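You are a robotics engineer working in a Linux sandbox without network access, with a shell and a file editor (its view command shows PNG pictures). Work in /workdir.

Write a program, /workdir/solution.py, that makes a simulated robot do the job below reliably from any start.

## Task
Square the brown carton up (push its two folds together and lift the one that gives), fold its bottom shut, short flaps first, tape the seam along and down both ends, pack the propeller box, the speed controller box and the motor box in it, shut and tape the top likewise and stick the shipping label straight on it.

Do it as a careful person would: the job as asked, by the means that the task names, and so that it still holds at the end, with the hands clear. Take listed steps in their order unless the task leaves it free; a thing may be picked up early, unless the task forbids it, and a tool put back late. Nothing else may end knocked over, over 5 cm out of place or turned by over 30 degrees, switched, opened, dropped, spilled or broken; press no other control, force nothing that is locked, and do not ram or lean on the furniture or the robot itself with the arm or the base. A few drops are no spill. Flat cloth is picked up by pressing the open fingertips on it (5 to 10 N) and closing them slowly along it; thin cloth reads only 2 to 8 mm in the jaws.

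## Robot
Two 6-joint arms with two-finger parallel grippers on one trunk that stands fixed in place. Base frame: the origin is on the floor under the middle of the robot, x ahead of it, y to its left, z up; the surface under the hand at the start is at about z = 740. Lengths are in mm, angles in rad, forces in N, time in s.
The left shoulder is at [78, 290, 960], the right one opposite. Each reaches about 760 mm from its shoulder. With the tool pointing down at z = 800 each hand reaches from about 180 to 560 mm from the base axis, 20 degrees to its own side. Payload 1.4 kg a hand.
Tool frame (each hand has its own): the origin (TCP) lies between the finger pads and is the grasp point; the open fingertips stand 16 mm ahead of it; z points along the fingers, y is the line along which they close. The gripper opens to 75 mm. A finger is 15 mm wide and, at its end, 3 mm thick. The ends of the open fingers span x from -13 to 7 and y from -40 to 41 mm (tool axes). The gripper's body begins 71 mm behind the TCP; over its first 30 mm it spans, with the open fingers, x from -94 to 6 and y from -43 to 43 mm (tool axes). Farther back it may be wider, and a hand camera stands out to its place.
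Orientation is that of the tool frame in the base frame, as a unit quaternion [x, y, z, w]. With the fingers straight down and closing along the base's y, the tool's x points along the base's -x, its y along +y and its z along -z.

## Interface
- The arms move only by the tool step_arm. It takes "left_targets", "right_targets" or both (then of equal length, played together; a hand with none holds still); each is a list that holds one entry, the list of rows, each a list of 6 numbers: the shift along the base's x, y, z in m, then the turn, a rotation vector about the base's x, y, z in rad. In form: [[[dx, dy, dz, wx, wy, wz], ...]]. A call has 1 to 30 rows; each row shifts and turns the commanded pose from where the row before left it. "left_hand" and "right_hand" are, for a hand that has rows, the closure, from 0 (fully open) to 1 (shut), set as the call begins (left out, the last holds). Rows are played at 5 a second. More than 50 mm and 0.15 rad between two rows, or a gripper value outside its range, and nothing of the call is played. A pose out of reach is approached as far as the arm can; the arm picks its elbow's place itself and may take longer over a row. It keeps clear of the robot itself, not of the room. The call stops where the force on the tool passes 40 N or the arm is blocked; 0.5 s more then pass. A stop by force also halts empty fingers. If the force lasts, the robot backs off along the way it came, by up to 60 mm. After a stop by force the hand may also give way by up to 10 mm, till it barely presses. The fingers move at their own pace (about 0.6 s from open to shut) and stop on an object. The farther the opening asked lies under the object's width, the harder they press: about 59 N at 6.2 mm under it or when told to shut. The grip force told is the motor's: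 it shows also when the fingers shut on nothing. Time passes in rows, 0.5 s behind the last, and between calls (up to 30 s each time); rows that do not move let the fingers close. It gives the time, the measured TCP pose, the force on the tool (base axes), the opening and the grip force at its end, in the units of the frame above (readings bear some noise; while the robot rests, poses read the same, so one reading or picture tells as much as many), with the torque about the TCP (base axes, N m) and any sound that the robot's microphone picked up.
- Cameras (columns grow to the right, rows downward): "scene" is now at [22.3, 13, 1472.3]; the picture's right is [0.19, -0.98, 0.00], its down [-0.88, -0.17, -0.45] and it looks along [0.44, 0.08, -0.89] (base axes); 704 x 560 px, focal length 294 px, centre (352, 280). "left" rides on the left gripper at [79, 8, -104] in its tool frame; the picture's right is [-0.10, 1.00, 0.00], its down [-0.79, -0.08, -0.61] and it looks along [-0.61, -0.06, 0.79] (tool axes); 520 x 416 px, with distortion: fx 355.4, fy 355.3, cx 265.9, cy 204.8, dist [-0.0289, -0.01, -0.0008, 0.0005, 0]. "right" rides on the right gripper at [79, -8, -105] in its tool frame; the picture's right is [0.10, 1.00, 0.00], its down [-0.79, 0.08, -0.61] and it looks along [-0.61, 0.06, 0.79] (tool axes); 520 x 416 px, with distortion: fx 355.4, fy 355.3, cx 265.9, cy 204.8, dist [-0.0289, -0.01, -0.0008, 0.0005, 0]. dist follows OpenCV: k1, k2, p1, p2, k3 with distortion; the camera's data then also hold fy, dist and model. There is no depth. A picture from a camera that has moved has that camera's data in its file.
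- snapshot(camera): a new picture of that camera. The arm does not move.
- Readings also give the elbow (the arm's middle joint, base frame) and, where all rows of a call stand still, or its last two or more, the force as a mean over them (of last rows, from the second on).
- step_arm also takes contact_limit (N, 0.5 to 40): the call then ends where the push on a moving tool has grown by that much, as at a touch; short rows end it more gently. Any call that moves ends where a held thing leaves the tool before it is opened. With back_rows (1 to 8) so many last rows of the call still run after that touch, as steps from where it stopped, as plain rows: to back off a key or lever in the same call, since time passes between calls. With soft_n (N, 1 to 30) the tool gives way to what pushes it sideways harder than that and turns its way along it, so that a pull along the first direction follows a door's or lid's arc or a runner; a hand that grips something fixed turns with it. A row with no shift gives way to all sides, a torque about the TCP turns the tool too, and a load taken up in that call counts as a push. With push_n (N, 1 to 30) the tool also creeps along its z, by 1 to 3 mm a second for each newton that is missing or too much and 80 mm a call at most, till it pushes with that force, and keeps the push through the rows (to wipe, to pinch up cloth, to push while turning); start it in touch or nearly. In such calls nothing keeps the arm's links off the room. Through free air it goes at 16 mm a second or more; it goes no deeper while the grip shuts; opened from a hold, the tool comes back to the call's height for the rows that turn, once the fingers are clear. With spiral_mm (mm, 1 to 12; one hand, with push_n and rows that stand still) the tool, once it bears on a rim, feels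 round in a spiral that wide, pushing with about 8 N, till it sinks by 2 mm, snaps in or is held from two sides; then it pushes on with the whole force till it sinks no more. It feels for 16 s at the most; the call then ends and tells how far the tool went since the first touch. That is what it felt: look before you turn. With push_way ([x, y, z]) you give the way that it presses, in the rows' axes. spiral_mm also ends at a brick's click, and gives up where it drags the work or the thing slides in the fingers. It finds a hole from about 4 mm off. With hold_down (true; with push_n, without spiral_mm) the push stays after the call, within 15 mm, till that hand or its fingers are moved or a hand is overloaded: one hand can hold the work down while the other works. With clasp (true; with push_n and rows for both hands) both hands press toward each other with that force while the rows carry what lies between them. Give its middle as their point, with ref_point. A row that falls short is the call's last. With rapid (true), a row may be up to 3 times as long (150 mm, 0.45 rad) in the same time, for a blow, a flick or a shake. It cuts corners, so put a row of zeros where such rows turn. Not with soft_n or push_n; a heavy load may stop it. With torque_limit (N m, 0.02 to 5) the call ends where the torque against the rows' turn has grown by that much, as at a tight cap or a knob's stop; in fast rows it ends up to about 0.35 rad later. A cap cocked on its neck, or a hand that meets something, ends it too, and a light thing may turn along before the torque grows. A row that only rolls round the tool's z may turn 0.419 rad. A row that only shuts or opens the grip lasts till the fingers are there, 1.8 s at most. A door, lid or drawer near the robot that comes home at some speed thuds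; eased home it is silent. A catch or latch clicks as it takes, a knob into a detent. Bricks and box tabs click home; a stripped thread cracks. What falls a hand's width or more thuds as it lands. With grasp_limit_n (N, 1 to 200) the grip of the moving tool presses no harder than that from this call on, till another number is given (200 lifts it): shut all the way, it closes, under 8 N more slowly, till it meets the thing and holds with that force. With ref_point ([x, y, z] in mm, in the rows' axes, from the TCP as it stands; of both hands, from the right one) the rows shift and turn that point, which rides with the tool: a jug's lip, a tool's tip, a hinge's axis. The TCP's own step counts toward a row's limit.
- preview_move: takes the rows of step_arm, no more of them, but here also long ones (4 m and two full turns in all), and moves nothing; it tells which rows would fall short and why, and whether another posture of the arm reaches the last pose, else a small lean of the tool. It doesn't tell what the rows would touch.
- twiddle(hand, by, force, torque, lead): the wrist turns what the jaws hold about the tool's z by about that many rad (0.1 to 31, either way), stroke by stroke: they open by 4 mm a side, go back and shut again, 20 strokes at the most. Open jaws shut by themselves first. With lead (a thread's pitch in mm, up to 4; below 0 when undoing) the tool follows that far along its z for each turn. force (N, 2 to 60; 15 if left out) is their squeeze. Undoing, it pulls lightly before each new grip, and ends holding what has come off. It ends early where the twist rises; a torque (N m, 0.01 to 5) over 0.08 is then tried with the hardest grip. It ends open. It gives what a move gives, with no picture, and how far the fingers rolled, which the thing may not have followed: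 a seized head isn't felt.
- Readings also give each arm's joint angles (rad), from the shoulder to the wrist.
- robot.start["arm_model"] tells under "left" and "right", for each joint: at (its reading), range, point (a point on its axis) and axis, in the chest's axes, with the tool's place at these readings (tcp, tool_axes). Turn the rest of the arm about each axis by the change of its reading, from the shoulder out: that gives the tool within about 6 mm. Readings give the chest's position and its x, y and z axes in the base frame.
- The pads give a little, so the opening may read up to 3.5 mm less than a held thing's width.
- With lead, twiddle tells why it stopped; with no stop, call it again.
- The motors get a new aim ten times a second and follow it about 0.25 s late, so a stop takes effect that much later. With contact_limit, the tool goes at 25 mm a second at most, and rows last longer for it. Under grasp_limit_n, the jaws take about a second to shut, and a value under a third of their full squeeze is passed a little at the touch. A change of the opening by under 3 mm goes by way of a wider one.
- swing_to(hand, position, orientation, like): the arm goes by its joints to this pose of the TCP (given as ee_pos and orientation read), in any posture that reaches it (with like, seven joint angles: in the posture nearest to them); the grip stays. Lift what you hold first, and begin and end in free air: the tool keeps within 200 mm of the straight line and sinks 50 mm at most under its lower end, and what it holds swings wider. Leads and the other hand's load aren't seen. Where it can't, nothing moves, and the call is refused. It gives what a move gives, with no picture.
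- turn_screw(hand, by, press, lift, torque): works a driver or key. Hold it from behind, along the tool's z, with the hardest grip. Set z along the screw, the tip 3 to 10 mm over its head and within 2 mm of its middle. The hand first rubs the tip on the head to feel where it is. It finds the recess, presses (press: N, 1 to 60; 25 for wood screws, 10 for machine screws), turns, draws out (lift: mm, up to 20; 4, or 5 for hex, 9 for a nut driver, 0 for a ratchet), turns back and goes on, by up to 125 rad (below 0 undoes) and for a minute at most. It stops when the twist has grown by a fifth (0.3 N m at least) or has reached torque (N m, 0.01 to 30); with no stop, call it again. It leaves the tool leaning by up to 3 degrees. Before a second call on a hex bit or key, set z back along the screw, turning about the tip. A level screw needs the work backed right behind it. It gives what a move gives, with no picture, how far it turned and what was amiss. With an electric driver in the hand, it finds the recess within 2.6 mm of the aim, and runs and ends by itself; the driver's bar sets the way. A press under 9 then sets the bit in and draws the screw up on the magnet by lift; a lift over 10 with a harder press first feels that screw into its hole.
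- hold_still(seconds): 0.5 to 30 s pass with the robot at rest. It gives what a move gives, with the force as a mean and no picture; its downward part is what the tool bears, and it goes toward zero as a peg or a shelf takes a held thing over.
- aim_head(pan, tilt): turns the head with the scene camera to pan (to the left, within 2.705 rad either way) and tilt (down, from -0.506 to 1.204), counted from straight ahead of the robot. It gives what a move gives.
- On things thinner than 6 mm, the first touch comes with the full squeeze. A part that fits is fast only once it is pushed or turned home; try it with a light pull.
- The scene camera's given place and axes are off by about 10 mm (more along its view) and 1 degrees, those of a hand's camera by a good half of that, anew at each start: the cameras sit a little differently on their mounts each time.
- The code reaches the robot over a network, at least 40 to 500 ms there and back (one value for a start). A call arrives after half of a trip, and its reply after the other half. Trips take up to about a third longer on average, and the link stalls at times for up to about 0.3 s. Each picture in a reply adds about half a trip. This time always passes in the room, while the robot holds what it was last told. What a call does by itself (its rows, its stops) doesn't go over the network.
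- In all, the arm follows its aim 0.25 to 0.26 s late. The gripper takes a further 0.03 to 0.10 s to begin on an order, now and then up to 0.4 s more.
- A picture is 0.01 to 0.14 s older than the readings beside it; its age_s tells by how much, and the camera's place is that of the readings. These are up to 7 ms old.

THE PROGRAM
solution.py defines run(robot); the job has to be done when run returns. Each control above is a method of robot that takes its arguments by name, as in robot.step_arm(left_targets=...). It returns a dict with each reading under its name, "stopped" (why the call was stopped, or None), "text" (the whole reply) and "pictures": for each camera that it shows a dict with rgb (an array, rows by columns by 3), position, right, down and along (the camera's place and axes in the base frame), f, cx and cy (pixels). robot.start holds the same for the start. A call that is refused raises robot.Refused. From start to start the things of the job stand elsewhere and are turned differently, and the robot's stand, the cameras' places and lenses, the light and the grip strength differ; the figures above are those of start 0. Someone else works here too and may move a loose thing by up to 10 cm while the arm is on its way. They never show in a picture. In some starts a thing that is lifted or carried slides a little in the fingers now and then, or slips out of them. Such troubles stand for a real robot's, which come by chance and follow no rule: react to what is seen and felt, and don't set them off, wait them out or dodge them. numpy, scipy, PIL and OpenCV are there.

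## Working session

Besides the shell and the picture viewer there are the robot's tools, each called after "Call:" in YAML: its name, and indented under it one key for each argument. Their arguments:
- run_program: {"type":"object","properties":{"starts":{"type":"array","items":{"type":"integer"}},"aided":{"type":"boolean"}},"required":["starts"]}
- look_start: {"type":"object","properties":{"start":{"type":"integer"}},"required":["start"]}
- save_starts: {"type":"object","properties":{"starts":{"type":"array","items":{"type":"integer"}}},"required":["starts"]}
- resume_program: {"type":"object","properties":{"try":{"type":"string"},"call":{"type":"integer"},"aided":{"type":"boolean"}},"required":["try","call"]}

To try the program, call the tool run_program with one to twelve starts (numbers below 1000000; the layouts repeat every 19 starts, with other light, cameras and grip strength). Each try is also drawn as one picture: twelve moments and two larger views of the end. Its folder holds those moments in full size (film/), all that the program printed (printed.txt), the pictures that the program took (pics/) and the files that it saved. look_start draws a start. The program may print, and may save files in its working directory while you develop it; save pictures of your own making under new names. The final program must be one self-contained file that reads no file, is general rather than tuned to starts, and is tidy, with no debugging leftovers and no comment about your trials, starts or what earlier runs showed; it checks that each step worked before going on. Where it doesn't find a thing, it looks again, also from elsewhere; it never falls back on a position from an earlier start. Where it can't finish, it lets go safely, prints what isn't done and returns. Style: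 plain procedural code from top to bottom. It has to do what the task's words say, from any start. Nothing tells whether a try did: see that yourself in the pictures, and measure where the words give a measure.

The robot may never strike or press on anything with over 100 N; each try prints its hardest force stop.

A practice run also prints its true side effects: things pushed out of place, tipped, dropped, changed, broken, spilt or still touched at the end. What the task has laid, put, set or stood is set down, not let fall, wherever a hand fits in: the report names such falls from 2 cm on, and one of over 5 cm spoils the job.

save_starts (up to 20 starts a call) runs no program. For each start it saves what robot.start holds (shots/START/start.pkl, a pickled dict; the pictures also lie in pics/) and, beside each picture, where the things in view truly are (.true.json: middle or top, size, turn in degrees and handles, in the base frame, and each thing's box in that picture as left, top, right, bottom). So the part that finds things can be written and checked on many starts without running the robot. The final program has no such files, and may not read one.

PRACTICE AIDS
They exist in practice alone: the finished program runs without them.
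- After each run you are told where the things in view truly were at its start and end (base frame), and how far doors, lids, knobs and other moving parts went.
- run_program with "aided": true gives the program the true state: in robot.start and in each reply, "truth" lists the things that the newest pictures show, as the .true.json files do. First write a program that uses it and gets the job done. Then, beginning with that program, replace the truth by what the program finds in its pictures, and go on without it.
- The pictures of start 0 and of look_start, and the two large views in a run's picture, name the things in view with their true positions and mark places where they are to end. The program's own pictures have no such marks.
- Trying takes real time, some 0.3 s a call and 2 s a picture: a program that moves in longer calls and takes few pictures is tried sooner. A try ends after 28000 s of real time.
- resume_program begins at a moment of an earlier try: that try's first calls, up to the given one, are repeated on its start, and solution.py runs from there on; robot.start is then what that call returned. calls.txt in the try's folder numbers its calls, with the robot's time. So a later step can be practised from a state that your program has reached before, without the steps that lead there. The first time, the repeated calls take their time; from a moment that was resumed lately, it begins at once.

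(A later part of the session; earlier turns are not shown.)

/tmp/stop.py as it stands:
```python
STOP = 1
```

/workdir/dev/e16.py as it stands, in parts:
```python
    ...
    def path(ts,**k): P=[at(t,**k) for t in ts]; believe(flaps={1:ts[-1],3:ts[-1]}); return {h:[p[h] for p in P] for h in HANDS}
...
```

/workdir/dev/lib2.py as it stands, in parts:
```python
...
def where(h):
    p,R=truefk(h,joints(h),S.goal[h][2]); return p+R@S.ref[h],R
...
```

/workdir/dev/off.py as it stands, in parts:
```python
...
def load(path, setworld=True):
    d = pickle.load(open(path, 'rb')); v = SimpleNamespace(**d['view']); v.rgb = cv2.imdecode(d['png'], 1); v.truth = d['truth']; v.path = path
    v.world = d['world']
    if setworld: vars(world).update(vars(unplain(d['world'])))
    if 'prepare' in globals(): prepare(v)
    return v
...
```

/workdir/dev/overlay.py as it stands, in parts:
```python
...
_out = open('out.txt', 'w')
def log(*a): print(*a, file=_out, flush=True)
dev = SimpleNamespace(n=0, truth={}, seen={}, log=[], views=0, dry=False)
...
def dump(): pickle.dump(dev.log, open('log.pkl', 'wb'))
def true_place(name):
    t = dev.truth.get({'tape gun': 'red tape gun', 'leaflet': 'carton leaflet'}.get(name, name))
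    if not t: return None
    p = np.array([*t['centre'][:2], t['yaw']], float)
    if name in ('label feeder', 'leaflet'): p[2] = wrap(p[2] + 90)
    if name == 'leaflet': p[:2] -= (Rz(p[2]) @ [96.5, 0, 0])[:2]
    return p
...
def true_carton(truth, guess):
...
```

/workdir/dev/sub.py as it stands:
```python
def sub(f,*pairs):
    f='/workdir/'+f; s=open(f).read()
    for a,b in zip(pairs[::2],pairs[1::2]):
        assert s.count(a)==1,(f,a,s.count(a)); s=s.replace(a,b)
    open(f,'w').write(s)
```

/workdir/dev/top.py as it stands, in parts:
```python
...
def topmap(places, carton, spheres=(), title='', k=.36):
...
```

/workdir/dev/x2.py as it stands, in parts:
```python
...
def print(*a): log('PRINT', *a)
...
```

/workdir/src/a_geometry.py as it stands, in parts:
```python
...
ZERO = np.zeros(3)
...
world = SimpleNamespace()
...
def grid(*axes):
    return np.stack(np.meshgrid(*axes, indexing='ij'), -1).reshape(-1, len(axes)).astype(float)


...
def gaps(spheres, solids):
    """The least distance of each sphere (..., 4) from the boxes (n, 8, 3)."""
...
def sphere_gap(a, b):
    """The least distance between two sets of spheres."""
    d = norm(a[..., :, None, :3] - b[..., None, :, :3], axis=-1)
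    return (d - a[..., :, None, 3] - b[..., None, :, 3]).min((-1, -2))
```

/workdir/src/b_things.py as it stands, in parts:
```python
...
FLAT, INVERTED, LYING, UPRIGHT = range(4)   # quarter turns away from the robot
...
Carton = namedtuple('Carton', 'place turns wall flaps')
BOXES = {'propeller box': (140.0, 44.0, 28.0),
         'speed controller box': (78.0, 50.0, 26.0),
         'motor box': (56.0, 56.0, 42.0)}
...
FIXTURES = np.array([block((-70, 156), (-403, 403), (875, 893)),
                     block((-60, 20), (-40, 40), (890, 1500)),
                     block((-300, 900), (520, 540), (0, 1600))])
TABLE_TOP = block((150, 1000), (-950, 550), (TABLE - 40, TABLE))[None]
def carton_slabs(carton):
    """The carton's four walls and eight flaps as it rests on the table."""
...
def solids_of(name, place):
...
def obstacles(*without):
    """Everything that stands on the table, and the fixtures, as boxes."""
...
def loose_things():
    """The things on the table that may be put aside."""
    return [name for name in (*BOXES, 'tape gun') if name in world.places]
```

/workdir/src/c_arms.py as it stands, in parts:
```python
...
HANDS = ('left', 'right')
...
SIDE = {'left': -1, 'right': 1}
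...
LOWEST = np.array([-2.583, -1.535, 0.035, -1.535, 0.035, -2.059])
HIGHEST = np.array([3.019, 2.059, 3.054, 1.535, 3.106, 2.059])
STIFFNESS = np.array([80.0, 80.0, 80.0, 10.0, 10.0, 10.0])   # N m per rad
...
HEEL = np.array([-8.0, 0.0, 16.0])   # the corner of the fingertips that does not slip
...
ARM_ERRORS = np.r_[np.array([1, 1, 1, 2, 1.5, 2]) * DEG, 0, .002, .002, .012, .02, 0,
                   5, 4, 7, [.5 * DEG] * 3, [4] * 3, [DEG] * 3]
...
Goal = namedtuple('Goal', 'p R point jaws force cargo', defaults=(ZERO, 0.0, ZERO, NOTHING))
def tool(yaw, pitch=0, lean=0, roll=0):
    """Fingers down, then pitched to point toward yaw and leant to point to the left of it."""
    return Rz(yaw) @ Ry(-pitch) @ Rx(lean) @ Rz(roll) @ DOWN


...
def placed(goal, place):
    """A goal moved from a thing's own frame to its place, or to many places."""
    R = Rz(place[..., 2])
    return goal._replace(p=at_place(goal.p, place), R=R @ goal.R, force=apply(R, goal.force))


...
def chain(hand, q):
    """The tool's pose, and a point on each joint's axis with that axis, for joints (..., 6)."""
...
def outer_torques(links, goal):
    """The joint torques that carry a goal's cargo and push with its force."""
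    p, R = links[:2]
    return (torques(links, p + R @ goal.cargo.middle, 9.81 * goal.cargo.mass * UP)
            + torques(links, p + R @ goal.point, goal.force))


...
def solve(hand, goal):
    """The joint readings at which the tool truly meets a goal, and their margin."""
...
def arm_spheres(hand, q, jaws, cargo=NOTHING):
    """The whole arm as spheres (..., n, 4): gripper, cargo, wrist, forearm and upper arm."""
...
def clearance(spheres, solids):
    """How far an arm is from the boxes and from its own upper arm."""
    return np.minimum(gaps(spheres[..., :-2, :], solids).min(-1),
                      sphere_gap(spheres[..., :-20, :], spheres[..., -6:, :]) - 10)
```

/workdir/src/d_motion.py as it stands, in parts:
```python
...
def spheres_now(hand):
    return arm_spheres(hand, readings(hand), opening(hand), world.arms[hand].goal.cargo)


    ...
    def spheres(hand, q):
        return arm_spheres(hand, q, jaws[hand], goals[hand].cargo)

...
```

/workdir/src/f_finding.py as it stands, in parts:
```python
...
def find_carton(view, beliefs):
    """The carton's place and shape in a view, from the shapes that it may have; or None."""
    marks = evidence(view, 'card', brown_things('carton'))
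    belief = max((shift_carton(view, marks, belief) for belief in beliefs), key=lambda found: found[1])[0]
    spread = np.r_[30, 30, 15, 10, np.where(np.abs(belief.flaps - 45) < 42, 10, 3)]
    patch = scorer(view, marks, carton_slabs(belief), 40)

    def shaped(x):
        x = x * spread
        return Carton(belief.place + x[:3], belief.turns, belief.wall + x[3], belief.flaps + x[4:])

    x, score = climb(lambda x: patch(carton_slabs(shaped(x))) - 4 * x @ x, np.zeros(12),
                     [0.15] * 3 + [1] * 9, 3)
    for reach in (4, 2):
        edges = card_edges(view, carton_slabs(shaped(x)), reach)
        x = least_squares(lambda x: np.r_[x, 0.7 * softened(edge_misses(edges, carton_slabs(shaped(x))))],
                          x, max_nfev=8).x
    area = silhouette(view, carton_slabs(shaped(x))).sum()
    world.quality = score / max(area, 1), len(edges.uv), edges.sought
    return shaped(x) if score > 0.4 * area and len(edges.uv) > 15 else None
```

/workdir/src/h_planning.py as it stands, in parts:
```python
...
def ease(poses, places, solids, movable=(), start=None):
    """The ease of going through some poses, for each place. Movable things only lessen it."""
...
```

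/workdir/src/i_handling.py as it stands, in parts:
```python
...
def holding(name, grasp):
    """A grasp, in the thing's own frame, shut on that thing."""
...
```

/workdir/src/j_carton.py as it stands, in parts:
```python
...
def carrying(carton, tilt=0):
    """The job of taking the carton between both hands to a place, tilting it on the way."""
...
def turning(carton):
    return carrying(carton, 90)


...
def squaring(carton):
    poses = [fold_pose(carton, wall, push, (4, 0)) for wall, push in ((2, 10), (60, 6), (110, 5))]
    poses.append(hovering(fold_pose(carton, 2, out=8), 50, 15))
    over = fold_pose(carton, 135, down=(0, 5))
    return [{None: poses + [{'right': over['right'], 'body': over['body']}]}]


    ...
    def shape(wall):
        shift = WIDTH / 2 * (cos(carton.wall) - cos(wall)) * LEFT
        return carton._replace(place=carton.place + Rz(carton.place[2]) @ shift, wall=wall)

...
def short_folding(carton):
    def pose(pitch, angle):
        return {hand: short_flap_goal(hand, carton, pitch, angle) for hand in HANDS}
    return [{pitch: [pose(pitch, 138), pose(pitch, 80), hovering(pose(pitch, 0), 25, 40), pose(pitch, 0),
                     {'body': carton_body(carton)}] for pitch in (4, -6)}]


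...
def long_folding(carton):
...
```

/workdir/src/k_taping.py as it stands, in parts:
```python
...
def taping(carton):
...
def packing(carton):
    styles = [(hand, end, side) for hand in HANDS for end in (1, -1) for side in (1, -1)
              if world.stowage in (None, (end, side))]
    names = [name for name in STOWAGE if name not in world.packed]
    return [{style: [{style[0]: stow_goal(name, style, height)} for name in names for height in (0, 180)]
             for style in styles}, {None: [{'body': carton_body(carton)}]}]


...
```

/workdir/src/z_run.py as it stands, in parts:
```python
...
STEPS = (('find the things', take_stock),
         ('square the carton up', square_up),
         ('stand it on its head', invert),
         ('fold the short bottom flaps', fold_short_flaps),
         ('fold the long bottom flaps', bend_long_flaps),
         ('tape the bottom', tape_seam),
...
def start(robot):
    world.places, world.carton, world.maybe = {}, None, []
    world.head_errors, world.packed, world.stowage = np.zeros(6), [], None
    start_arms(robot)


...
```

```bash
cd /workdir; python3 - <<'E'
exec(open('/workdir/dev/sub.py').read())
sub('src/f_finding.py',"spread = np.r_[30, 30, 15, 10, np.where(np.abs(belief.flaps - 45) < 42, 10, 3)]","spread = np.r_[30, 30, 15, 10 if belief.wall > 4 else 0.3, np.where(np.abs(belief.flaps - 45) < 38, 10, 2)]")
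E
cat > dev/layouts.py <<'E'
"""collect true start layouts from dumped views -> dev/layouts.pkl"""
exec(open('/workdir/dev/off.py').read())
P='/workdir/dev/layouts.pkl'; L=pickle.load(open(P,'rb')) if os.path.exists(P) else {}
for run in sys.argv[1:]:
    for d in glob.glob('/workdir/runs/%s_start*'%run):
        s=int(d.split('start')[-1])%19; tr={}
        for p in sorted(glob.glob(d+'/views/*.pkl'))[:26]:
            for k,v in pickle.load(open(p,'rb'))['truth'].items(): tr.setdefault(k,v)
        import json
        for f in glob.glob('/workdir/shots/%d/pics/*.true.json'%s):
            for t in json.load(open(f))['things']: tr.setdefault(t['name'],t)
        dev.truth=tr; pl={n:true_place(n) for n in (*BOXES,'tape gun','label feeder','leaflet')}
        if pl['leaflet'] is None:
            v=load(sorted(glob.glob(d+'/views/*scene.pkl'))[0]); world.maybe=[]; world.places={}; world.carton=None; world.places['tape gun']=find(v,'tape gun')
            world.carton=find_carton(v,[Carton(np.array([400.0, -200.0, 0.0]), FLAT, 2.0, np.zeros(8))]); pl['leaflet']=find(v,'leaflet')
        L[s]=(pl,true_carton(tr,Carton(np.array([400,-200,0.]),FLAT,2.0,np.zeros(8)))[0].place); print(s,[k for k in pl if pl[k] is None])
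pickle.dump(L,open(P,'wb'))
E
python3 dev/layouts.py 042
cat > dev/dry3.py <<'E'
"""dry3.py layout [seed]: whole job with ideal arms and eyes; log /tmp/dry/N/out.txt, map /tmp/dry/N/map.png"""
import sys,pickle,os,glob,time,numpy as np
s0=int(sys.argv[1]); seed=int(sys.argv[2]) if len(sys.argv)>2 else 0; D='/tmp/dry/%d'%s0; os.makedirs(D,exist_ok=True); os.chdir(D); STOP=99
exec(compile(''.join(open(f).read() for f in sorted(glob.glob('/workdir/src/*.py'))+['/workdir/dev/overlay.py','/workdir/dev/x2.py','/workdir/dev/top.py']),'all','exec'))
open('all.py','w').write(''.join(open(f).read() for f in sorted(glob.glob('/workdir/src/*.py'))+['/workdir/dev/overlay.py','/workdir/dev/x2.py']))
dev.dry=True; st=pickle.load(open('/workdir/shots/%d/start.pkl'%s0,'rb')); rng=np.random.default_rng(seed); maps=[]
class Robot:
    class Refused(Exception): pass
    def __init__(s): s.start=st; s.r=dict(st)
    def step_arm(s,**k):
        s.r['time']+=.2*max(len(k.get(h+'_targets',[[]])[0]) for h in HANDS)+1; dev.n+=1
        return dict(s.r,heard='rip, rip, rip, snap')
    def __getattr__(s,n): return lambda **k: dict(s.r)
start(Robot()); dev.width={}; dev.bad=[]
def readings(h): return world.arms[h].wanted
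def opening(h): g=world.arms[h].goal; return max(g.jaws,g.cargo.width-1.5,dev.width.get(h,0))
_pick=pick
def pick(name,hand,grasp):
    dev.width[hand]=holding(name,grasp).cargo.width-1.5; _pick(name,hand,grasp); dev.width={}
def take(camera): dev.views+=1; return SimpleNamespace(camera=camera)
def find(view,name,near=None): return near
def find_carton(view,beliefs):
    world.quality=0; c=beliefs[0]; maps.append(topmap(world.places,c,title=str(dev.n),k=.28))
    return c._replace(place=c.place+rng.normal(0,1,3)*[4,4,1.5]*(seed>0))
def make_sure_of_carton(): pass
def check_tape(): pass
def check_packed(*a): pass
def check_label(*a): pass
_p2=play
def play(paths,goals,rest):
    n=max(len(p) for p in paths.values()); S={h:arm_spheres(h,paths[h][np.minimum(np.arange(n),len(paths[h])-1),:6],max(goals[h].jaws,goals[h].cargo.width),goals[h].cargo) if h in paths else spheres_now(h)[None] for h in HANDS}
    _p2(paths,goals,rest); out=[]
    for h in paths:
        for name,so in [(n,solids_of(n,p)) for n,p in world.places.items()]+[('fix',FIXTURES)]:
            g=gaps(S[h][:,:-2],so).min()
            if g<6 and not (name in loose_things() and g>-9 and sys._getframe(2).f_code.co_name in ('pick','put','grip','let_go','settle')): out.append('%s-%s %.0f'%(h[0],name,g))
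        for name,so in (('carton',carton_slabs(world.carton)),('table',TABLE_TOP)):
            g=gaps(S[h][:,4:-2],so).min()
            if g<0: log('         near',h[0],name,'%.0f'%g,np.unravel_index(gaps(S[h][:,4:-2],so).argmin(),S[h][:,4:-2].shape[:2])[1]+4)
    g=sphere_gap(S['left'],S['right']).min()
    if g<10: out.append('arms %.0f'%g)
    if out: log('         HIT',*out); dev.bad+=out
pl,cp=pickle.load(open('/workdir/dev/layouts.pkl','rb'))[s0]; world.places=dict(pl); world.carton=Carton(cp,FLAT,2.0,np.zeros(8)); world.gun_home=pl['tape gun']
world.front=max(obstacles('leaflet')[len(FIXTURES):].reshape(-1,3)[:,0].min(),190)
if seed:
    for h in HANDS: world.arms[h].errors=rng.normal(0,1,24)*ARM_ERRORS
t=time.time(); res='OK'; maps.append(topmap(world.places,world.carton,title='start',k=.28))
for k,(name,step) in list(enumerate(STEPS))[1:]:
    log('STEP',k,name)
    try: step()
    except Exception as e: log(traceback.format_exc()); res='FAIL %s: %r'%(name,e); break
_out.flush(); T=open('out.txt').read()
sys.stdout.write('%d %s cpu %.0f sim %.0f calls %d views %d carries %d picks %d %s\n'%(s0,res,time.time()-t,world.reply['time'],dev.n,dev.views,T.count('>> carry'),T.count('>> pick'),sorted(set(dev.bad))[:6]))
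maps.append(topmap(world.places,world.carton,[spheres_now(h) for h in HANDS],title='end',k=.28)); maps+=[maps[0]*0]*(-len(maps)%5)
cv2.imwrite('map.png',np.vstack([np.hstack(maps[i:i+5]) for i in range(0,len(maps),5)])[...,::-1])
E
export OMP_NUM_THREADS=1; python3 dev/dry3.py 2; grep -v "^ *[0-9]* *[0-9]* [a-z_<>]* [lr] " /tmp/dry/2/out.txt | tail -40
```

```text
4 []
12 []
6 []
2 []
18 []
1 []
14 []
9 []Traceback (most recent call last):
  File "/workdir/dev/dry3.py", line 49, in <module>
    log('STEP',k,name)
    ~~~^^^^^^^^^^^^^^^
  File "all", line 2012, in log
TypeError: print() got an unexpected keyword argument 'file'
```

```bash
cd /workdir; sed -i "s/^def log(\*a): print(\*a, file=_out, flush=True)/def log(*a): _out.write(' '.join(map(str, a)) + '\\\\n'); _out.flush()/" dev/overlay.py; wc -l src/*.py | tail -1; export OMP_NUM_THREADS=1; cat > dev/sum.sh <<'E'
#!/bin/bash
# log without the per-move lines
grep -v "^ *[0-9]* *[0-9]* [a-z_<>]* [lr] \[" "$1" | cut -c1-${2:-170}
E
chmod +x dev/sum.sh; python3 dev/dry3.py 2; dev/sum.sh /tmp/dry/2/out.txt | tail -40
```

```text
 2006 total
2 FAIL tape the bottom: Trouble('there is no place for the carton') cpu 14 sim 328 calls 109 views 15 carries 5 picks 2 ['l-motor box -19', 'r-tape gun -17']
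         near l carton -17 11
         near r carton -17 11
  80    SEEN T1 [ 400. -100.  -10.] wall 88 flaps [ 0 81  0 81  0  0  0  0] q 0
STEP 4 fold the long bottom flaps
  80  >> arrange <lambda>
      ease max -1.56 at [ 400. -100.  -10.], n>0.7: 0 of 1
  80  >> carry 0 <lambda>
      ease max 1.25 at [ 400. -370.   10.], n>0.7: 269 of 720
      ease max 1.25 at [ 400. -130.  -10.], n>0.7: 12 of 366
  89    SEEN T1 [ 400. -100.    0.] wall 88 flaps [ 0 81  0 81  0  0  0  0] q 0
      ease max 0.97 at [ 400. -100.    0.], n>0.7: 1 of 1
      << arrange [('left', 74, 90), ('left', 74, 90), None]
         near l carton -8 5
         near l carton -8 5
         near l carton -9 5
  99    SEEN T1 [ 400. -100.    0.] wall 88 flaps [36 81  0 81  0  0  0  0] q 0
  99  >> arrange <lambda>
      ease max 1.25 at [ 400. -100.    0.], n>0.7: 1 of 1
      << arrange [('left', 74, 90), None]
         near l carton -8 4
         near l carton -8 4
         near l carton -9 4
 109    SEEN T1 [ 400. -100.    0.] wall 88 flaps [36 81 36 81  0  0  0  0] q 0
STEP 5 tape the bottom
 109  >> arrange taping
      ease max -11.77 at [ 400. -100.    0.], n>0.7: 0 of 1
 109  >> carry 0 taping
      ease max 0.82 at [ 400. -220.   50.], n>0.7: 25 of 720
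      ease max -3.51 at [400. -40.  40.], n>0.7: 0 of 49
Traceback (most recent call last):
  File "/workdir/dev/dry3.py", line 50, in <module>
    try: step()
         ~~~~^^
  File "all", line 1781, in tape_seam
  File "all", line 2106, in g
  File "all", line 1472, in arrange
  File "all", line 2106, in g
  File "all", line 1430, in carry
Trouble: there is no place for the carton
```

```bash
cd /workdir; cat > dev/emap.py <<'E'
"""ease maps; exec after off.py"""
world.places={}; world.carton=None; world.maybe=[]; world.packed=[]; world.stowage=None
world.arms={h:SimpleNamespace(errors=np.zeros(24)) for h in HANDS}
def show(job,title,xs=(360,400,440,480),ys=range(30,-361,-30),yaws=(-20,0,20,30,40,50),solids=None):
    P=grid(xs,ys,yaws); so=obstacles() if solids is None else solids
    e=np.min([np.max([ease(p,P,so) for p in part.values()],0) for part in job],0).reshape(len(xs),len(ys),len(yaws))
    print(title,' y:',ys[0],'..',ys[-1]); print('     '+''.join(('yaw%d'%w).ljust(len(ys)+2) for w in yaws))
    for i in range(len(xs))[::-1]: print(xs[i],' '+'  '.join(''.join('.' if v<0 else '%d'%min(9,v*5) for v in e[i,:,k]) for k in range(len(yaws))))
def C(turns,wall=90,flaps=np.zeros(8)): return Carton(ZERO,turns,wall,np.array(flaps,float))
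E
python3 - <<'E'
exec(open('/workdir/dev/sub.py').read())
sub('src/c_arms.py',"gaps(spheres[..., :-2, :], solids)","gaps(spheres[..., :-3, :], solids)")
exec(open('/workdir/dev/off.py').read()); exec(open('/workdir/dev/emap.py').read())
show(carrying(C(0,2)),'flat'); show(squaring(C(0,2)),'square'); show(turning(C(0)),'turn0');show(turning(C(1)),'turn1')
show(carrying(C(1)),'shift inv'); show(carrying(C(3)),'shift up'); show(short_folding(C(1)),'short inv'); show(short_folding(C(3)),'short up'); show(long_folding(C(1)),'long inv');show(long_folding(C(3)),'long up')
show(taping(C(1)),'tape inv');show(taping(C(3)),'tape up'); show(packing(C(3)),'pack')
E
```

```text
flat  y: 30 .. -360
     yaw-20          yaw0            yaw20           yaw30           yaw40           yaw50           
480  6666666666664.  66666666666666  66666666666666  66666666666666  66666666666666  66666666666665
440  66666666666666  66666666666666  66666666666666  66666666666666  66666666666666  66666666666432
400  66666666666666  66666666666666  66666666666666  66666666666666  66666666666622  666666666543..
360  66666666666666  66666666666666  66666666666666  66666666644440  5555555553....  3333333333....
square  y: 30 .. -360
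     yaw-20          yaw0            yaw20           yaw30           yaw40           yaw50           
480  ..............  666663........  ..............  ..............  ..............  ..............
440  35666666630...  6666665.......  ..............  ..............  ..............  ..............
400  6666666666661.  666666650.....  2.............  ..............  ..............  ..............
360  ......0566663.  6666666650....  ..............  ..............  ..............  ..............
turn0  y: 30 .. -360
     yaw-20          yaw0            yaw20           yaw30           yaw40           yaw50           
480  ..............  262...........  ..............  ..............  ..............  ..............
440  ..............  .0.10.........  ..............  ..............  ..............  ..............
400  ..............  242...........  ..............  ..............  ..............  ..............
360  ..............  .1.1..........  ..............  ..............  ..............  ..............
turn1  y: 30 .. -360
     yaw-20          yaw0            yaw20           yaw30           yaw40           yaw50           
480  ..............  66651.........  ..............  ..............  ..............  ..............
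440  ..............  666661........  ..............  ..............  ..............  ..............
400  .....0........  66655.........  ..............  ..............  ..............  ..............
360  .110.01.......  4642..........  11............  ..............  ..............  ..............
shift inv  y: 30 .. -360
     yaw-20          yaw0            yaw20           yaw30           yaw40           yaw50           
480  .0566666664...  666663........  50............  ..............  ..............  ..............
440  .0666666640...  6666650.......  60............  ..............  ..............  ..............
400  .166666640....  666663........  61............  ..............  ..............  ..............
360  05666665......  666661........  650...........  ..............  ..............  ..............
shift up  y: 30 .. -360
     yaw-20          yaw0            yaw20           yaw30           yaw40           yaw50           
480  .0566666664...  666663........  50............  ..............  ..............  ..............
440  .0666666640...  6666650.......  60............  ..............  ..............  ..............
400  .166666640....  666663........  61............  ..............  ..............  ..............
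360  05666665......  666661........  650...........  ..............  ..............  ..............
short inv  y: 30 .. -360
     yaw-20          yaw0            yaw20           yaw30           yaw40           yaw50           
480  ..............  121...........  ..............  ..............  ..............  ..............
440  ..............  666420........  ..............  ..............  ..............  ..............
400  ..............  666642........  ..............  ..............  ..............  ..............
360  ..0111........  6666530.......  0.............  ..............  ..............  ..............
short up  y: 30 .. -360
     yaw-20          yaw0            yaw20           yaw30           yaw40           yaw50           
480  ..............  121...........  ..............  ..............  ..............  ..............
440  ..............  666420........  ..............  ..............  ..............  ..............
400  ..............  666642........  ..............  ..............  ..............  ..............
360  ..0111........  6666530.......  0.............  ..............  ..............  ..............
long inv  y: 30 .. -360
     yaw-20          yaw0            yaw20           yaw30           yaw40           yaw50           
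480  ..............  ...2246651....  66666666666663  66666666666666  66666666666666  6666666666666.
440  ..............  ...235666662..  66666666666666  56666666666666  66666666665554  5666666665543.
400  ..............  ..22466666665.  34666666666666  24666665543322  12222332221110  .....000......
360  ........00....  ..235666666666  01354444333211  .00000000.....  ..............  ..............
long up  y: 30 .. -360
     yaw-20          yaw0            yaw20           yaw30           yaw40           yaw50           
480  ..............  ...2246651....  66666666666663  66666666666666  66666666666666  6666666666666.
440  ..............  ...235666662..  66666666666666  56666666666666  66666666665554  5666666665543.
400  ..............  ..22466666665.  34666666666666  24666665543322  12222332221110  .....000......
360  ........00....  ..235666666666  01354444333211  .00000000.....  ..............  ..............
tape inv  y: 30 .. -360
     yaw-20          yaw0            yaw20           yaw30           yaw40           yaw50           
480  ..............  ..............  ..............  ..............  ......0.......  .34431........
440  ..............  ..............  ..............  ..............  ...1234441....  04444444......
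400  ..............  ..............  ..............  ..............  ..00003444....  ....000341....
360  ..............  ..............  ..............  ........232...  ..........3...  ........43....
tape up  y: 30 .. -360
     yaw-20          yaw0            yaw20           yaw30           yaw40           yaw50           
480  ..............  ..............  ..............  ..............  ......0.......  .34431........
440  ..............  ..............  ..............  ..............  ...1234441....  04444444......
400  ..............  ..............  ..............  ..............  ..00003444....  ....000341....
360  ..............  ..............  ..............  ........232...  ..........3...  ........43....
pack  y: 30 .. -360
     yaw-20          yaw0            yaw20           yaw30           yaw40           yaw50           
480  ........0.....  ..............  ..............  ...........0..  .........0....  ..............
440  ........033321  ......01111111  ........012333  .......01232..  ......0131....  ......10......
400  .........36554  ....1344444444  ....0123445563  .....12345630.  ....0234530...  ....1342......
360  1......0236666  .....266666666  ..123455566663  ..012345666432  ...12456653211  ...23565222100
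```

```bash
cd /workdir; cat >> dev/emap.py <<'E'
def why(poses,place,solids=None):
    place=np.array(place,float); so=obstacles() if solids is None else solids
    for k,pose in enumerate(poses):
        o=[]; A=[]; B=[]
        for h in HANDS:
            if h in pose:
                g=placed(pose[h],place); q,m=solve(h,g); aims=q+outer_torques(chain(h,q),g)/STIFFNESS; S=arm_spheres(h,q,g.jaws,g.cargo); Sa=arm_spheres(h,aims,g.jaws); A.append(S); B.append(Sa)
                mm=np.minimum(q-LOWEST,HIGHEST-q); ma=np.minimum(aims-LOWEST,HIGHEST-aims); gs=gaps(S[:-3],so)
                o.append('%s m%.2f J%d %.2f aimJ%d %.2f gap %.0f(#%d) aimfix %.0f self %.0f'%(h[0],m,mm.argmin()+1,mm.min(),ma.argmin()+1,ma.min(),gs.min(),gs.argmin(),gaps(Sa[:-3],FIXTURES).min(),sphere_gap(Sa[:-20],Sa[-6:])-10))
        if len(A)==2: o.append('arms %.0f %.0f'%(sphere_gap(*A),sphere_gap(*B)))
        print(k,' | '.join(o))
E
python3 - <<'E'
exec(open('/workdir/dev/off.py').read()); exec(open('/workdir/dev/emap.py').read())
J=turning(C(0)); print('left'); why(J[0][(67,-23)],(420,-166,0)); print('right'); why(J[1][(56,-20)],(420,-166,0)); print('end'); why(J[0][(67,-23)],(440,-110,12)); why(J[1][(56,-20)],(440,-110,12))
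print('square'); why(squaring(C(0,2))[0][None],(425,-230,0))
print('short'); why(short_folding(C(1))[0][4],(440,-110,10))
print('tape'); why(taping(C(1))[0][None],(443,-132,44)); why(taping(C(3))[0][None],(443,-132,44))
E
```

```text
left
0 l m0.36 J5 0.62 aimJ5 0.58 gap 126(#38) aimfix 127 self 213
1 l m0.18 J4 0.18 aimJ4 0.16 gap 33(#25) aimfix 31 self 189
2 l m0.88 J3 0.88 aimJ3 0.89 gap 146(#25) aimfix 146 self 223
3 l m0.90 J5 0.91 aimJ5 0.86 gap 163(#38) aimfix 163 self 234
4 l m0.29 J4 0.45 aimJ4 0.45 gap 133(#38) aimfix 133 self 194
5 l m0.11 J4 0.11 aimJ4 0.11 gap 15(#25) aimfix 15 self 154
right
0 r m-0.08 J4 -0.08 aimJ4 -0.10 gap 130(#38) aimfix 130 self 151
1 r m0.00 J6 0.00 aimJ6 0.00 gap 88(#25) aimfix 87 self 151
2 r m0.01 J6 0.01 aimJ6 0.01 gap 172(#8) aimfix 168 self 178
3 r m0.10 J6 0.10 aimJ6 0.10 gap 164(#38) aimfix 164 self 185
4 r m-0.41 J4 -0.41 aimJ4 -0.41 gap 118(#38) aimfix 118 self 105
5 r m-0.51 J6 -0.51 aimJ6 -0.51 gap 97(#22) aimfix 97 self 149
end
0 l m0.66 J5 0.66 aimJ5 0.62 gap 151(#38) aimfix 152 self 228
1 l m0.07 J4 0.07 aimJ4 0.04 gap 9(#25) aimfix 10 self 170
2 l m0.69 J3 0.69 aimJ3 0.71 gap 127(#25) aimfix 130 self 203
3 l m1.00 J5 1.00 aimJ5 0.95 gap 174(#38) aimfix 174 self 230
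4 l m0.62 J5 0.62 aimJ5 0.62 gap 159(#38) aimfix 159 self 214
5 l m-0.02 J4 -0.02 aimJ4 -0.02 gap -4(#25) aimfix -4 self 127
0 r m-0.51 J4 -0.51 aimJ4 -0.53 gap 89(#38) aimfix 89 self 96
1 r m-0.04 J6 -0.04 aimJ6 -0.04 gap 152(#25) aimfix 151 self 195
2 r m-0.04 J6 -0.04 aimJ6 -0.04 gap 167(#38) aimfix 167 self 205
3 r m0.05 J6 0.05 aimJ6 0.05 gap 146(#38) aimfix 146 self 175
4 r m-0.69 J4 -0.69 aimJ4 -0.69 gap 89(#38) aimfix 89 self 67
5 r m-0.47 J6 -0.47 aimJ6 -0.47 gap 167(#38) aimfix 167 self 191
square
0 l m0.98 J5 0.98 aimJ5 0.94 gap 125(#38) aimfix 124 self 239 | r m0.14 J4 0.14 aimJ4 0.05 gap 83(#38) aimfix 83 self 132 | arms 345 280
1 l m0.98 J5 0.98 aimJ5 0.97 gap 125(#38) aimfix 123 self 239 | r m0.12 J4 0.12 aimJ4 0.10 gap 130(#38) aimfix 129 self 120 | arms 300 280
2 l m0.98 J5 0.98 aimJ5 0.99 gap 125(#38) aimfix 123 self 239 | r m0.46 J4 0.46 aimJ4 0.47 gap 150(#38) aimfix 149 self 134 | arms 199 191
3 l m0.93 J5 0.93 aimJ5 0.93 gap 129(#21) aimfix 129 self 234 | r m-0.23 J4 -0.23 aimJ4 -0.23 gap 66(#38) aimfix 66 self 93 | arms 388 388
4 r m0.72 J4 0.72 aimJ4 0.74 gap 150(#38) aimfix 148 self 158
short
0 l m0.58 J4 0.92 aimJ4 0.86 gap 153(#38) aimfix 151 self 216 | r m0.49 J6 0.49 aimJ6 0.49 gap 164(#38) aimfix 163 self 201 | arms 56 75
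1 l m0.41 J4 0.72 aimJ4 0.71 gap 152(#38) aimfix 151 self 209 | r m0.40 J4 0.40 aimJ4 0.40 gap 167(#38) aimfix 166 self 191 | arms 37 37
2 l m0.33 J4 0.39 aimJ4 0.39 gap 169(#38) aimfix 169 self 190 | r m-0.19 J4 -0.19 aimJ4 -0.19 gap 158(#38) aimfix 158 self 142 | arms 186 186
3 l m0.52 J4 0.64 aimJ4 0.64 gap 168(#34) aimfix 168 self 205 | r m0.12 J4 0.12 aimJ4 0.12 gap 164(#38) aimfix 164 self 172 | arms 160 158
4 
tape
0 l m0.53 J5 0.76 aimJ4 0.78 gap 152(#38) aimfix 145 self 213 | r m0.57 J3 0.57 aimJ3 0.57 gap 36(#41) aimfix 42 self 159 | arms 37 97
1 l m0.82 J4 1.20 aimJ4 1.04 gap 135(#21) aimfix 99 self 207 | r m0.45 J5 0.45 aimJ5 0.31 gap 158(#53) aimfix 160 self 237 | arms 174 243
2 l m0.53 J5 0.76 aimJ4 0.78 gap 152(#38) aimfix 145 self 213 | r m0.69 J3 0.69 aimJ3 0.71 gap 39(#41) aimfix 40 self 189 | arms 35 70
3 l m0.53 J5 0.76 aimJ4 0.78 gap 152(#38) aimfix 145 self 213 | r m0.59 J3 0.59 aimJ3 0.61 gap 103(#41) aimfix 106 self 175 | arms 18 75
4 l m0.49 J4 0.84 aimJ4 0.84 gap 139(#34) aimfix 139 self 211 | r m0.39 J5 0.50 aimJ5 0.47 gap 165(#53) aimfix 167 self 231 | arms 200 203
5 l m0.82 J4 1.20 aimJ4 1.04 gap 135(#21) aimfix 99 self 207 | r m0.43 J5 0.43 aimJ5 0.40 gap 153(#53) aimfix 155 self 238 | arms 192 245
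6 l m0.82 J4 1.20 aimJ4 1.04 gap 135(#21) aimfix 99 self 207 | r m0.83 J5 0.83 aimJ5 0.83 gap 183(#53) aimfix 183 self 230 | arms 88 122
7 l m0.43 J4 0.72 aimJ4 0.72 gap 154(#38) aimfix 154 self 210 | r m0.83 J5 0.83 aimJ5 0.83 gap 183(#53) aimfix 183 self 230 | arms 99 130
8 l m0.53 J5 0.76 aimJ4 0.78 gap 152(#38) aimfix 145 self 213 | r m0.84 J3 0.84 aimJ3 0.82 gap 172(#53) aimfix 173 self 190 | arms 39 100
9 l m0.53 J5 0.76 aimJ4 0.78 gap 152(#38) aimfix 145 self 213 | r m0.67 J3 0.67 aimJ3 0.66 gap 73(#41) aimfix 73 self 176 | arms 16 88
10 
0 l m0.53 J5 0.76 aimJ4 0.78 gap 152(#38) aimfix 145 self 213 | r m0.57 J3 0.57 aimJ3 0.57 gap 36(#41) aimfix 42 self 159 | arms 37 97
1 l m0.82 J4 1.20 aimJ4 1.04 gap 135(#21) aimfix 99 self 207 | r m0.45 J5 0.45 aimJ5 0.31 gap 158(#53) aimfix 160 self 237 | arms 174 243
2 l m0.53 J5 0.76 aimJ4 0.78 gap 152(#38) aimfix 145 self 213 | r m0.69 J3 0.69 aimJ3 0.71 gap 39(#41) aimfix 40 self 189 | arms 35 70
3 l m0.53 J5 0.76 aimJ4 0.78 gap 152(#38) aimfix 145 self 213 | r m0.59 J3 0.59 aimJ3 0.61 gap 103(#41) aimfix 106 self 175 | arms 18 75
4 l m0.49 J4 0.84 aimJ4 0.84 gap 139(#34) aimfix 139 self 211 | r m0.39 J5 0.50 aimJ5 0.47 gap 165(#53) aimfix 167 self 231 | arms 200 203
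5 l m0.82 J4 1.20 aimJ4 1.04 gap 135(#21) aimfix 99 self 207 | r m0.43 J5 0.43 aimJ5 0.40 gap 153(#53) aimfix 155 self 238 | arms 192 245
6 l m0.82 J4 1.20 aimJ4 1.04 gap 135(#21) aimfix 99 self 207 | r m0.83 J5 0.83 aimJ5 0.83 gap 183(#53) aimfix 183 self 230 | arms 88 122
7 l m0.43 J4 0.72 aimJ4 0.72 gap 154(#38) aimfix 154 self 210 | r m0.83 J5 0.83 aimJ5 0.83 gap 183(#53) aimfix 183 self 230 | arms 99 130
8 l m0.53 J5 0.76 aimJ4 0.78 gap 152(#38) aimfix 145 self 213 | r m0.84 J3 0.84 aimJ3 0.82 gap 172(#53) aimfix 173 self 190 | arms 39 100
9 l m0.53 J5 0.76 aimJ4 0.78 gap 152(#38) aimfix 145 self 213 | r m0.67 J3 0.67 aimJ3 0.66 gap 73(#41) aimfix 73 self 176 | arms 16 88
10 
```

```bash
cd /workdir; python3 - <<'E'
exec(open('/workdir/dev/off.py').read()); exec(open('/workdir/dev/emap.py').read())
ps=np.arange(-80,101,2.)
def rng(h,place,z,lean,roll=90):
    R=tool(0,ps,SIDE[h]*lean,SIDE[h]*roll); g=placed(Goal(np.array([0,-SIDE[h]*108.6,z]),R,HEEL),np.array(place,float)); q,m=solve(h,g); ok=(m>.08)&(clearance(arm_spheres(h,q,52),FIXTURES)>15)
    return (ps[ok].min(),ps[ok].max()) if ok.any() else (0,0)
for h in HANDS:
  for lean in ((50,62) if h=='right' else (50,)):
    print(h,lean,'max pitch at z823 / min pitch at z859')
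    for yaw in (-30,-20,-10,0,10):
        for x in (400,460,520): print('  yaw',yaw,'x',x,'  '.join('%3d/%3d'%(rng(h,(x,y,yaw),823,lean)[1],rng(h,(x,y,yaw),859,lean)[0]) for y in (-60,-120,-180,-240,-300)))
E
```

```text
left 50 max pitch at z823 / min pitch at z859
  yaw -30 x 400  80/  0   80/  2   84/  6   88/ 14   98/ 22
  yaw -30 x 460  86/ 14   88/ 16   92/ 20   98/ 28  100/ 36
  yaw -30 x 520  92/ 50   96/ 32  100/ 36  100/ 44  100/ 54
  yaw -20 x 400  72/-12   74/-14   78/ -8   84/  0   92/  8
  yaw -20 x 460  80/  0   82/  2   86/  6   92/ 14  100/ 24
  yaw -20 x 520  88/ 16   90/ 18   96/ 22  100/ 28  100/ 38
  yaw -10 x 400  66/-26   68/-28   72/-24   80/-16   88/ -6
  yaw -10 x 460  72/-16   76/-12   80/ -8   86/  0   98/ 10
  yaw -10 x 520  80/  0   84/  4   88/  8   98/ 16  100/ 26
  yaw 0 x 400  60/-42   64/-46   68/-46   74/-38   88/-26
  yaw 0 x 460  66/-30   70/-30   76/-26   84/-16   96/ -4
  yaw 0 x 520  74/-14   78/-12   84/ -6   94/  2  100/ 14
  yaw 10 x 400  52/-60   54/-70   54/-80   56/-80   58/-80
  yaw 10 x 460  64/-48   68/-54   76/-52   84/-42   96/-24
  yaw 10 x 520  70/-32   76/-30   82/-24   92/-14  100/  2
right 50 max pitch at z823 / min pitch at z859
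  yaw -30 x 400  30/-74   26/-62   30/-50   40/-38   52/-26
  yaw -30 x 460  52/-68   50/-56   50/-46   54/-34   58/-24
  yaw -30 x 520  60/-62   58/-50   58/-40   62/-30   68/-20
  yaw -20 x 400  38/-58   36/-48   44/-36   58/-26  -14/-14
  yaw -20 x 460  54/-50   56/-42   60/-32   62/-22   72/-12
  yaw -20 x 520  62/-42   62/-34   64/-24   70/-16   76/ -6
  yaw -10 x 400  52/-44   54/-34   60/-24  -12/-14    0/  0
  yaw -10 x 460  60/-34   62/-26   68/-18   76/-10   84/ 84
  yaw -10 x 520  68/-26   68/-18   72/-12   78/ -4   84/ 74
  yaw 0 x 400  60/-30   66/-22   -8/-12    0/  0    0/  0
  yaw 0 x 460  68/-20   72/-14   78/ -6    0/ 86    0/  0
  yaw 0 x 520  74/-12   76/ -6   80/  2   86/ 78    0/  0
  yaw 10 x 400  70/-16   78/-10    0/  0    0/  0    0/  0
  yaw 10 x 460  76/ -8   80/ -2   86/ 86    0/  0    0/  0
  yaw 10 x 520  82/  2   84/ 62   86/ 82    0/  0    0/  0
right 62 max pitch at z823 / min pitch at z859
  yaw -30 x 400  16/-78   20/-70   32/-54   44/-38  -20/-20
  yaw -30 x 460  42/-76   44/-68   48/-52   54/-36   66/-22
  yaw -30 x 520  52/-76   52/-64   56/-48   64/-34   72/-20
  yaw -20 x 400  36/-68   40/-52   54/-38  -18/-20    0/  0
  yaw -20 x 460  50/-62   54/-48   62/-32   72/-18    0/  0
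  yaw -20 x 520  58/-54   62/-42   68/-28   74/-14   82/ 72
  yaw -10 x 400  52/-48   58/-34  -12/-20    0/  0    0/  0
  yaw -10 x 460  60/-40   66/-28   76/-14    0/  0    0/  0
  yaw -10 x 520  68/-32   72/-20   78/ -8   84/ 78    0/  0
  yaw 0 x 400  64/-30   76/-18    0/  0    0/  0    0/  0
  yaw 0 x 460  70/-22   78/-10    0/  0    0/  0    0/  0
  yaw 0 x 520  78/-12   82/ -2   86/ 82    0/  0    0/  0
  yaw 10 x 400  78/-12    0/  0    0/  0    0/  0    0/  0
  yaw 10 x 460  82/ -2    0/  0    0/  0    0/  0    0/  0
  yaw 10 x 520  86/ 62    0/  0    0/  0    0/  0    0/  0
```

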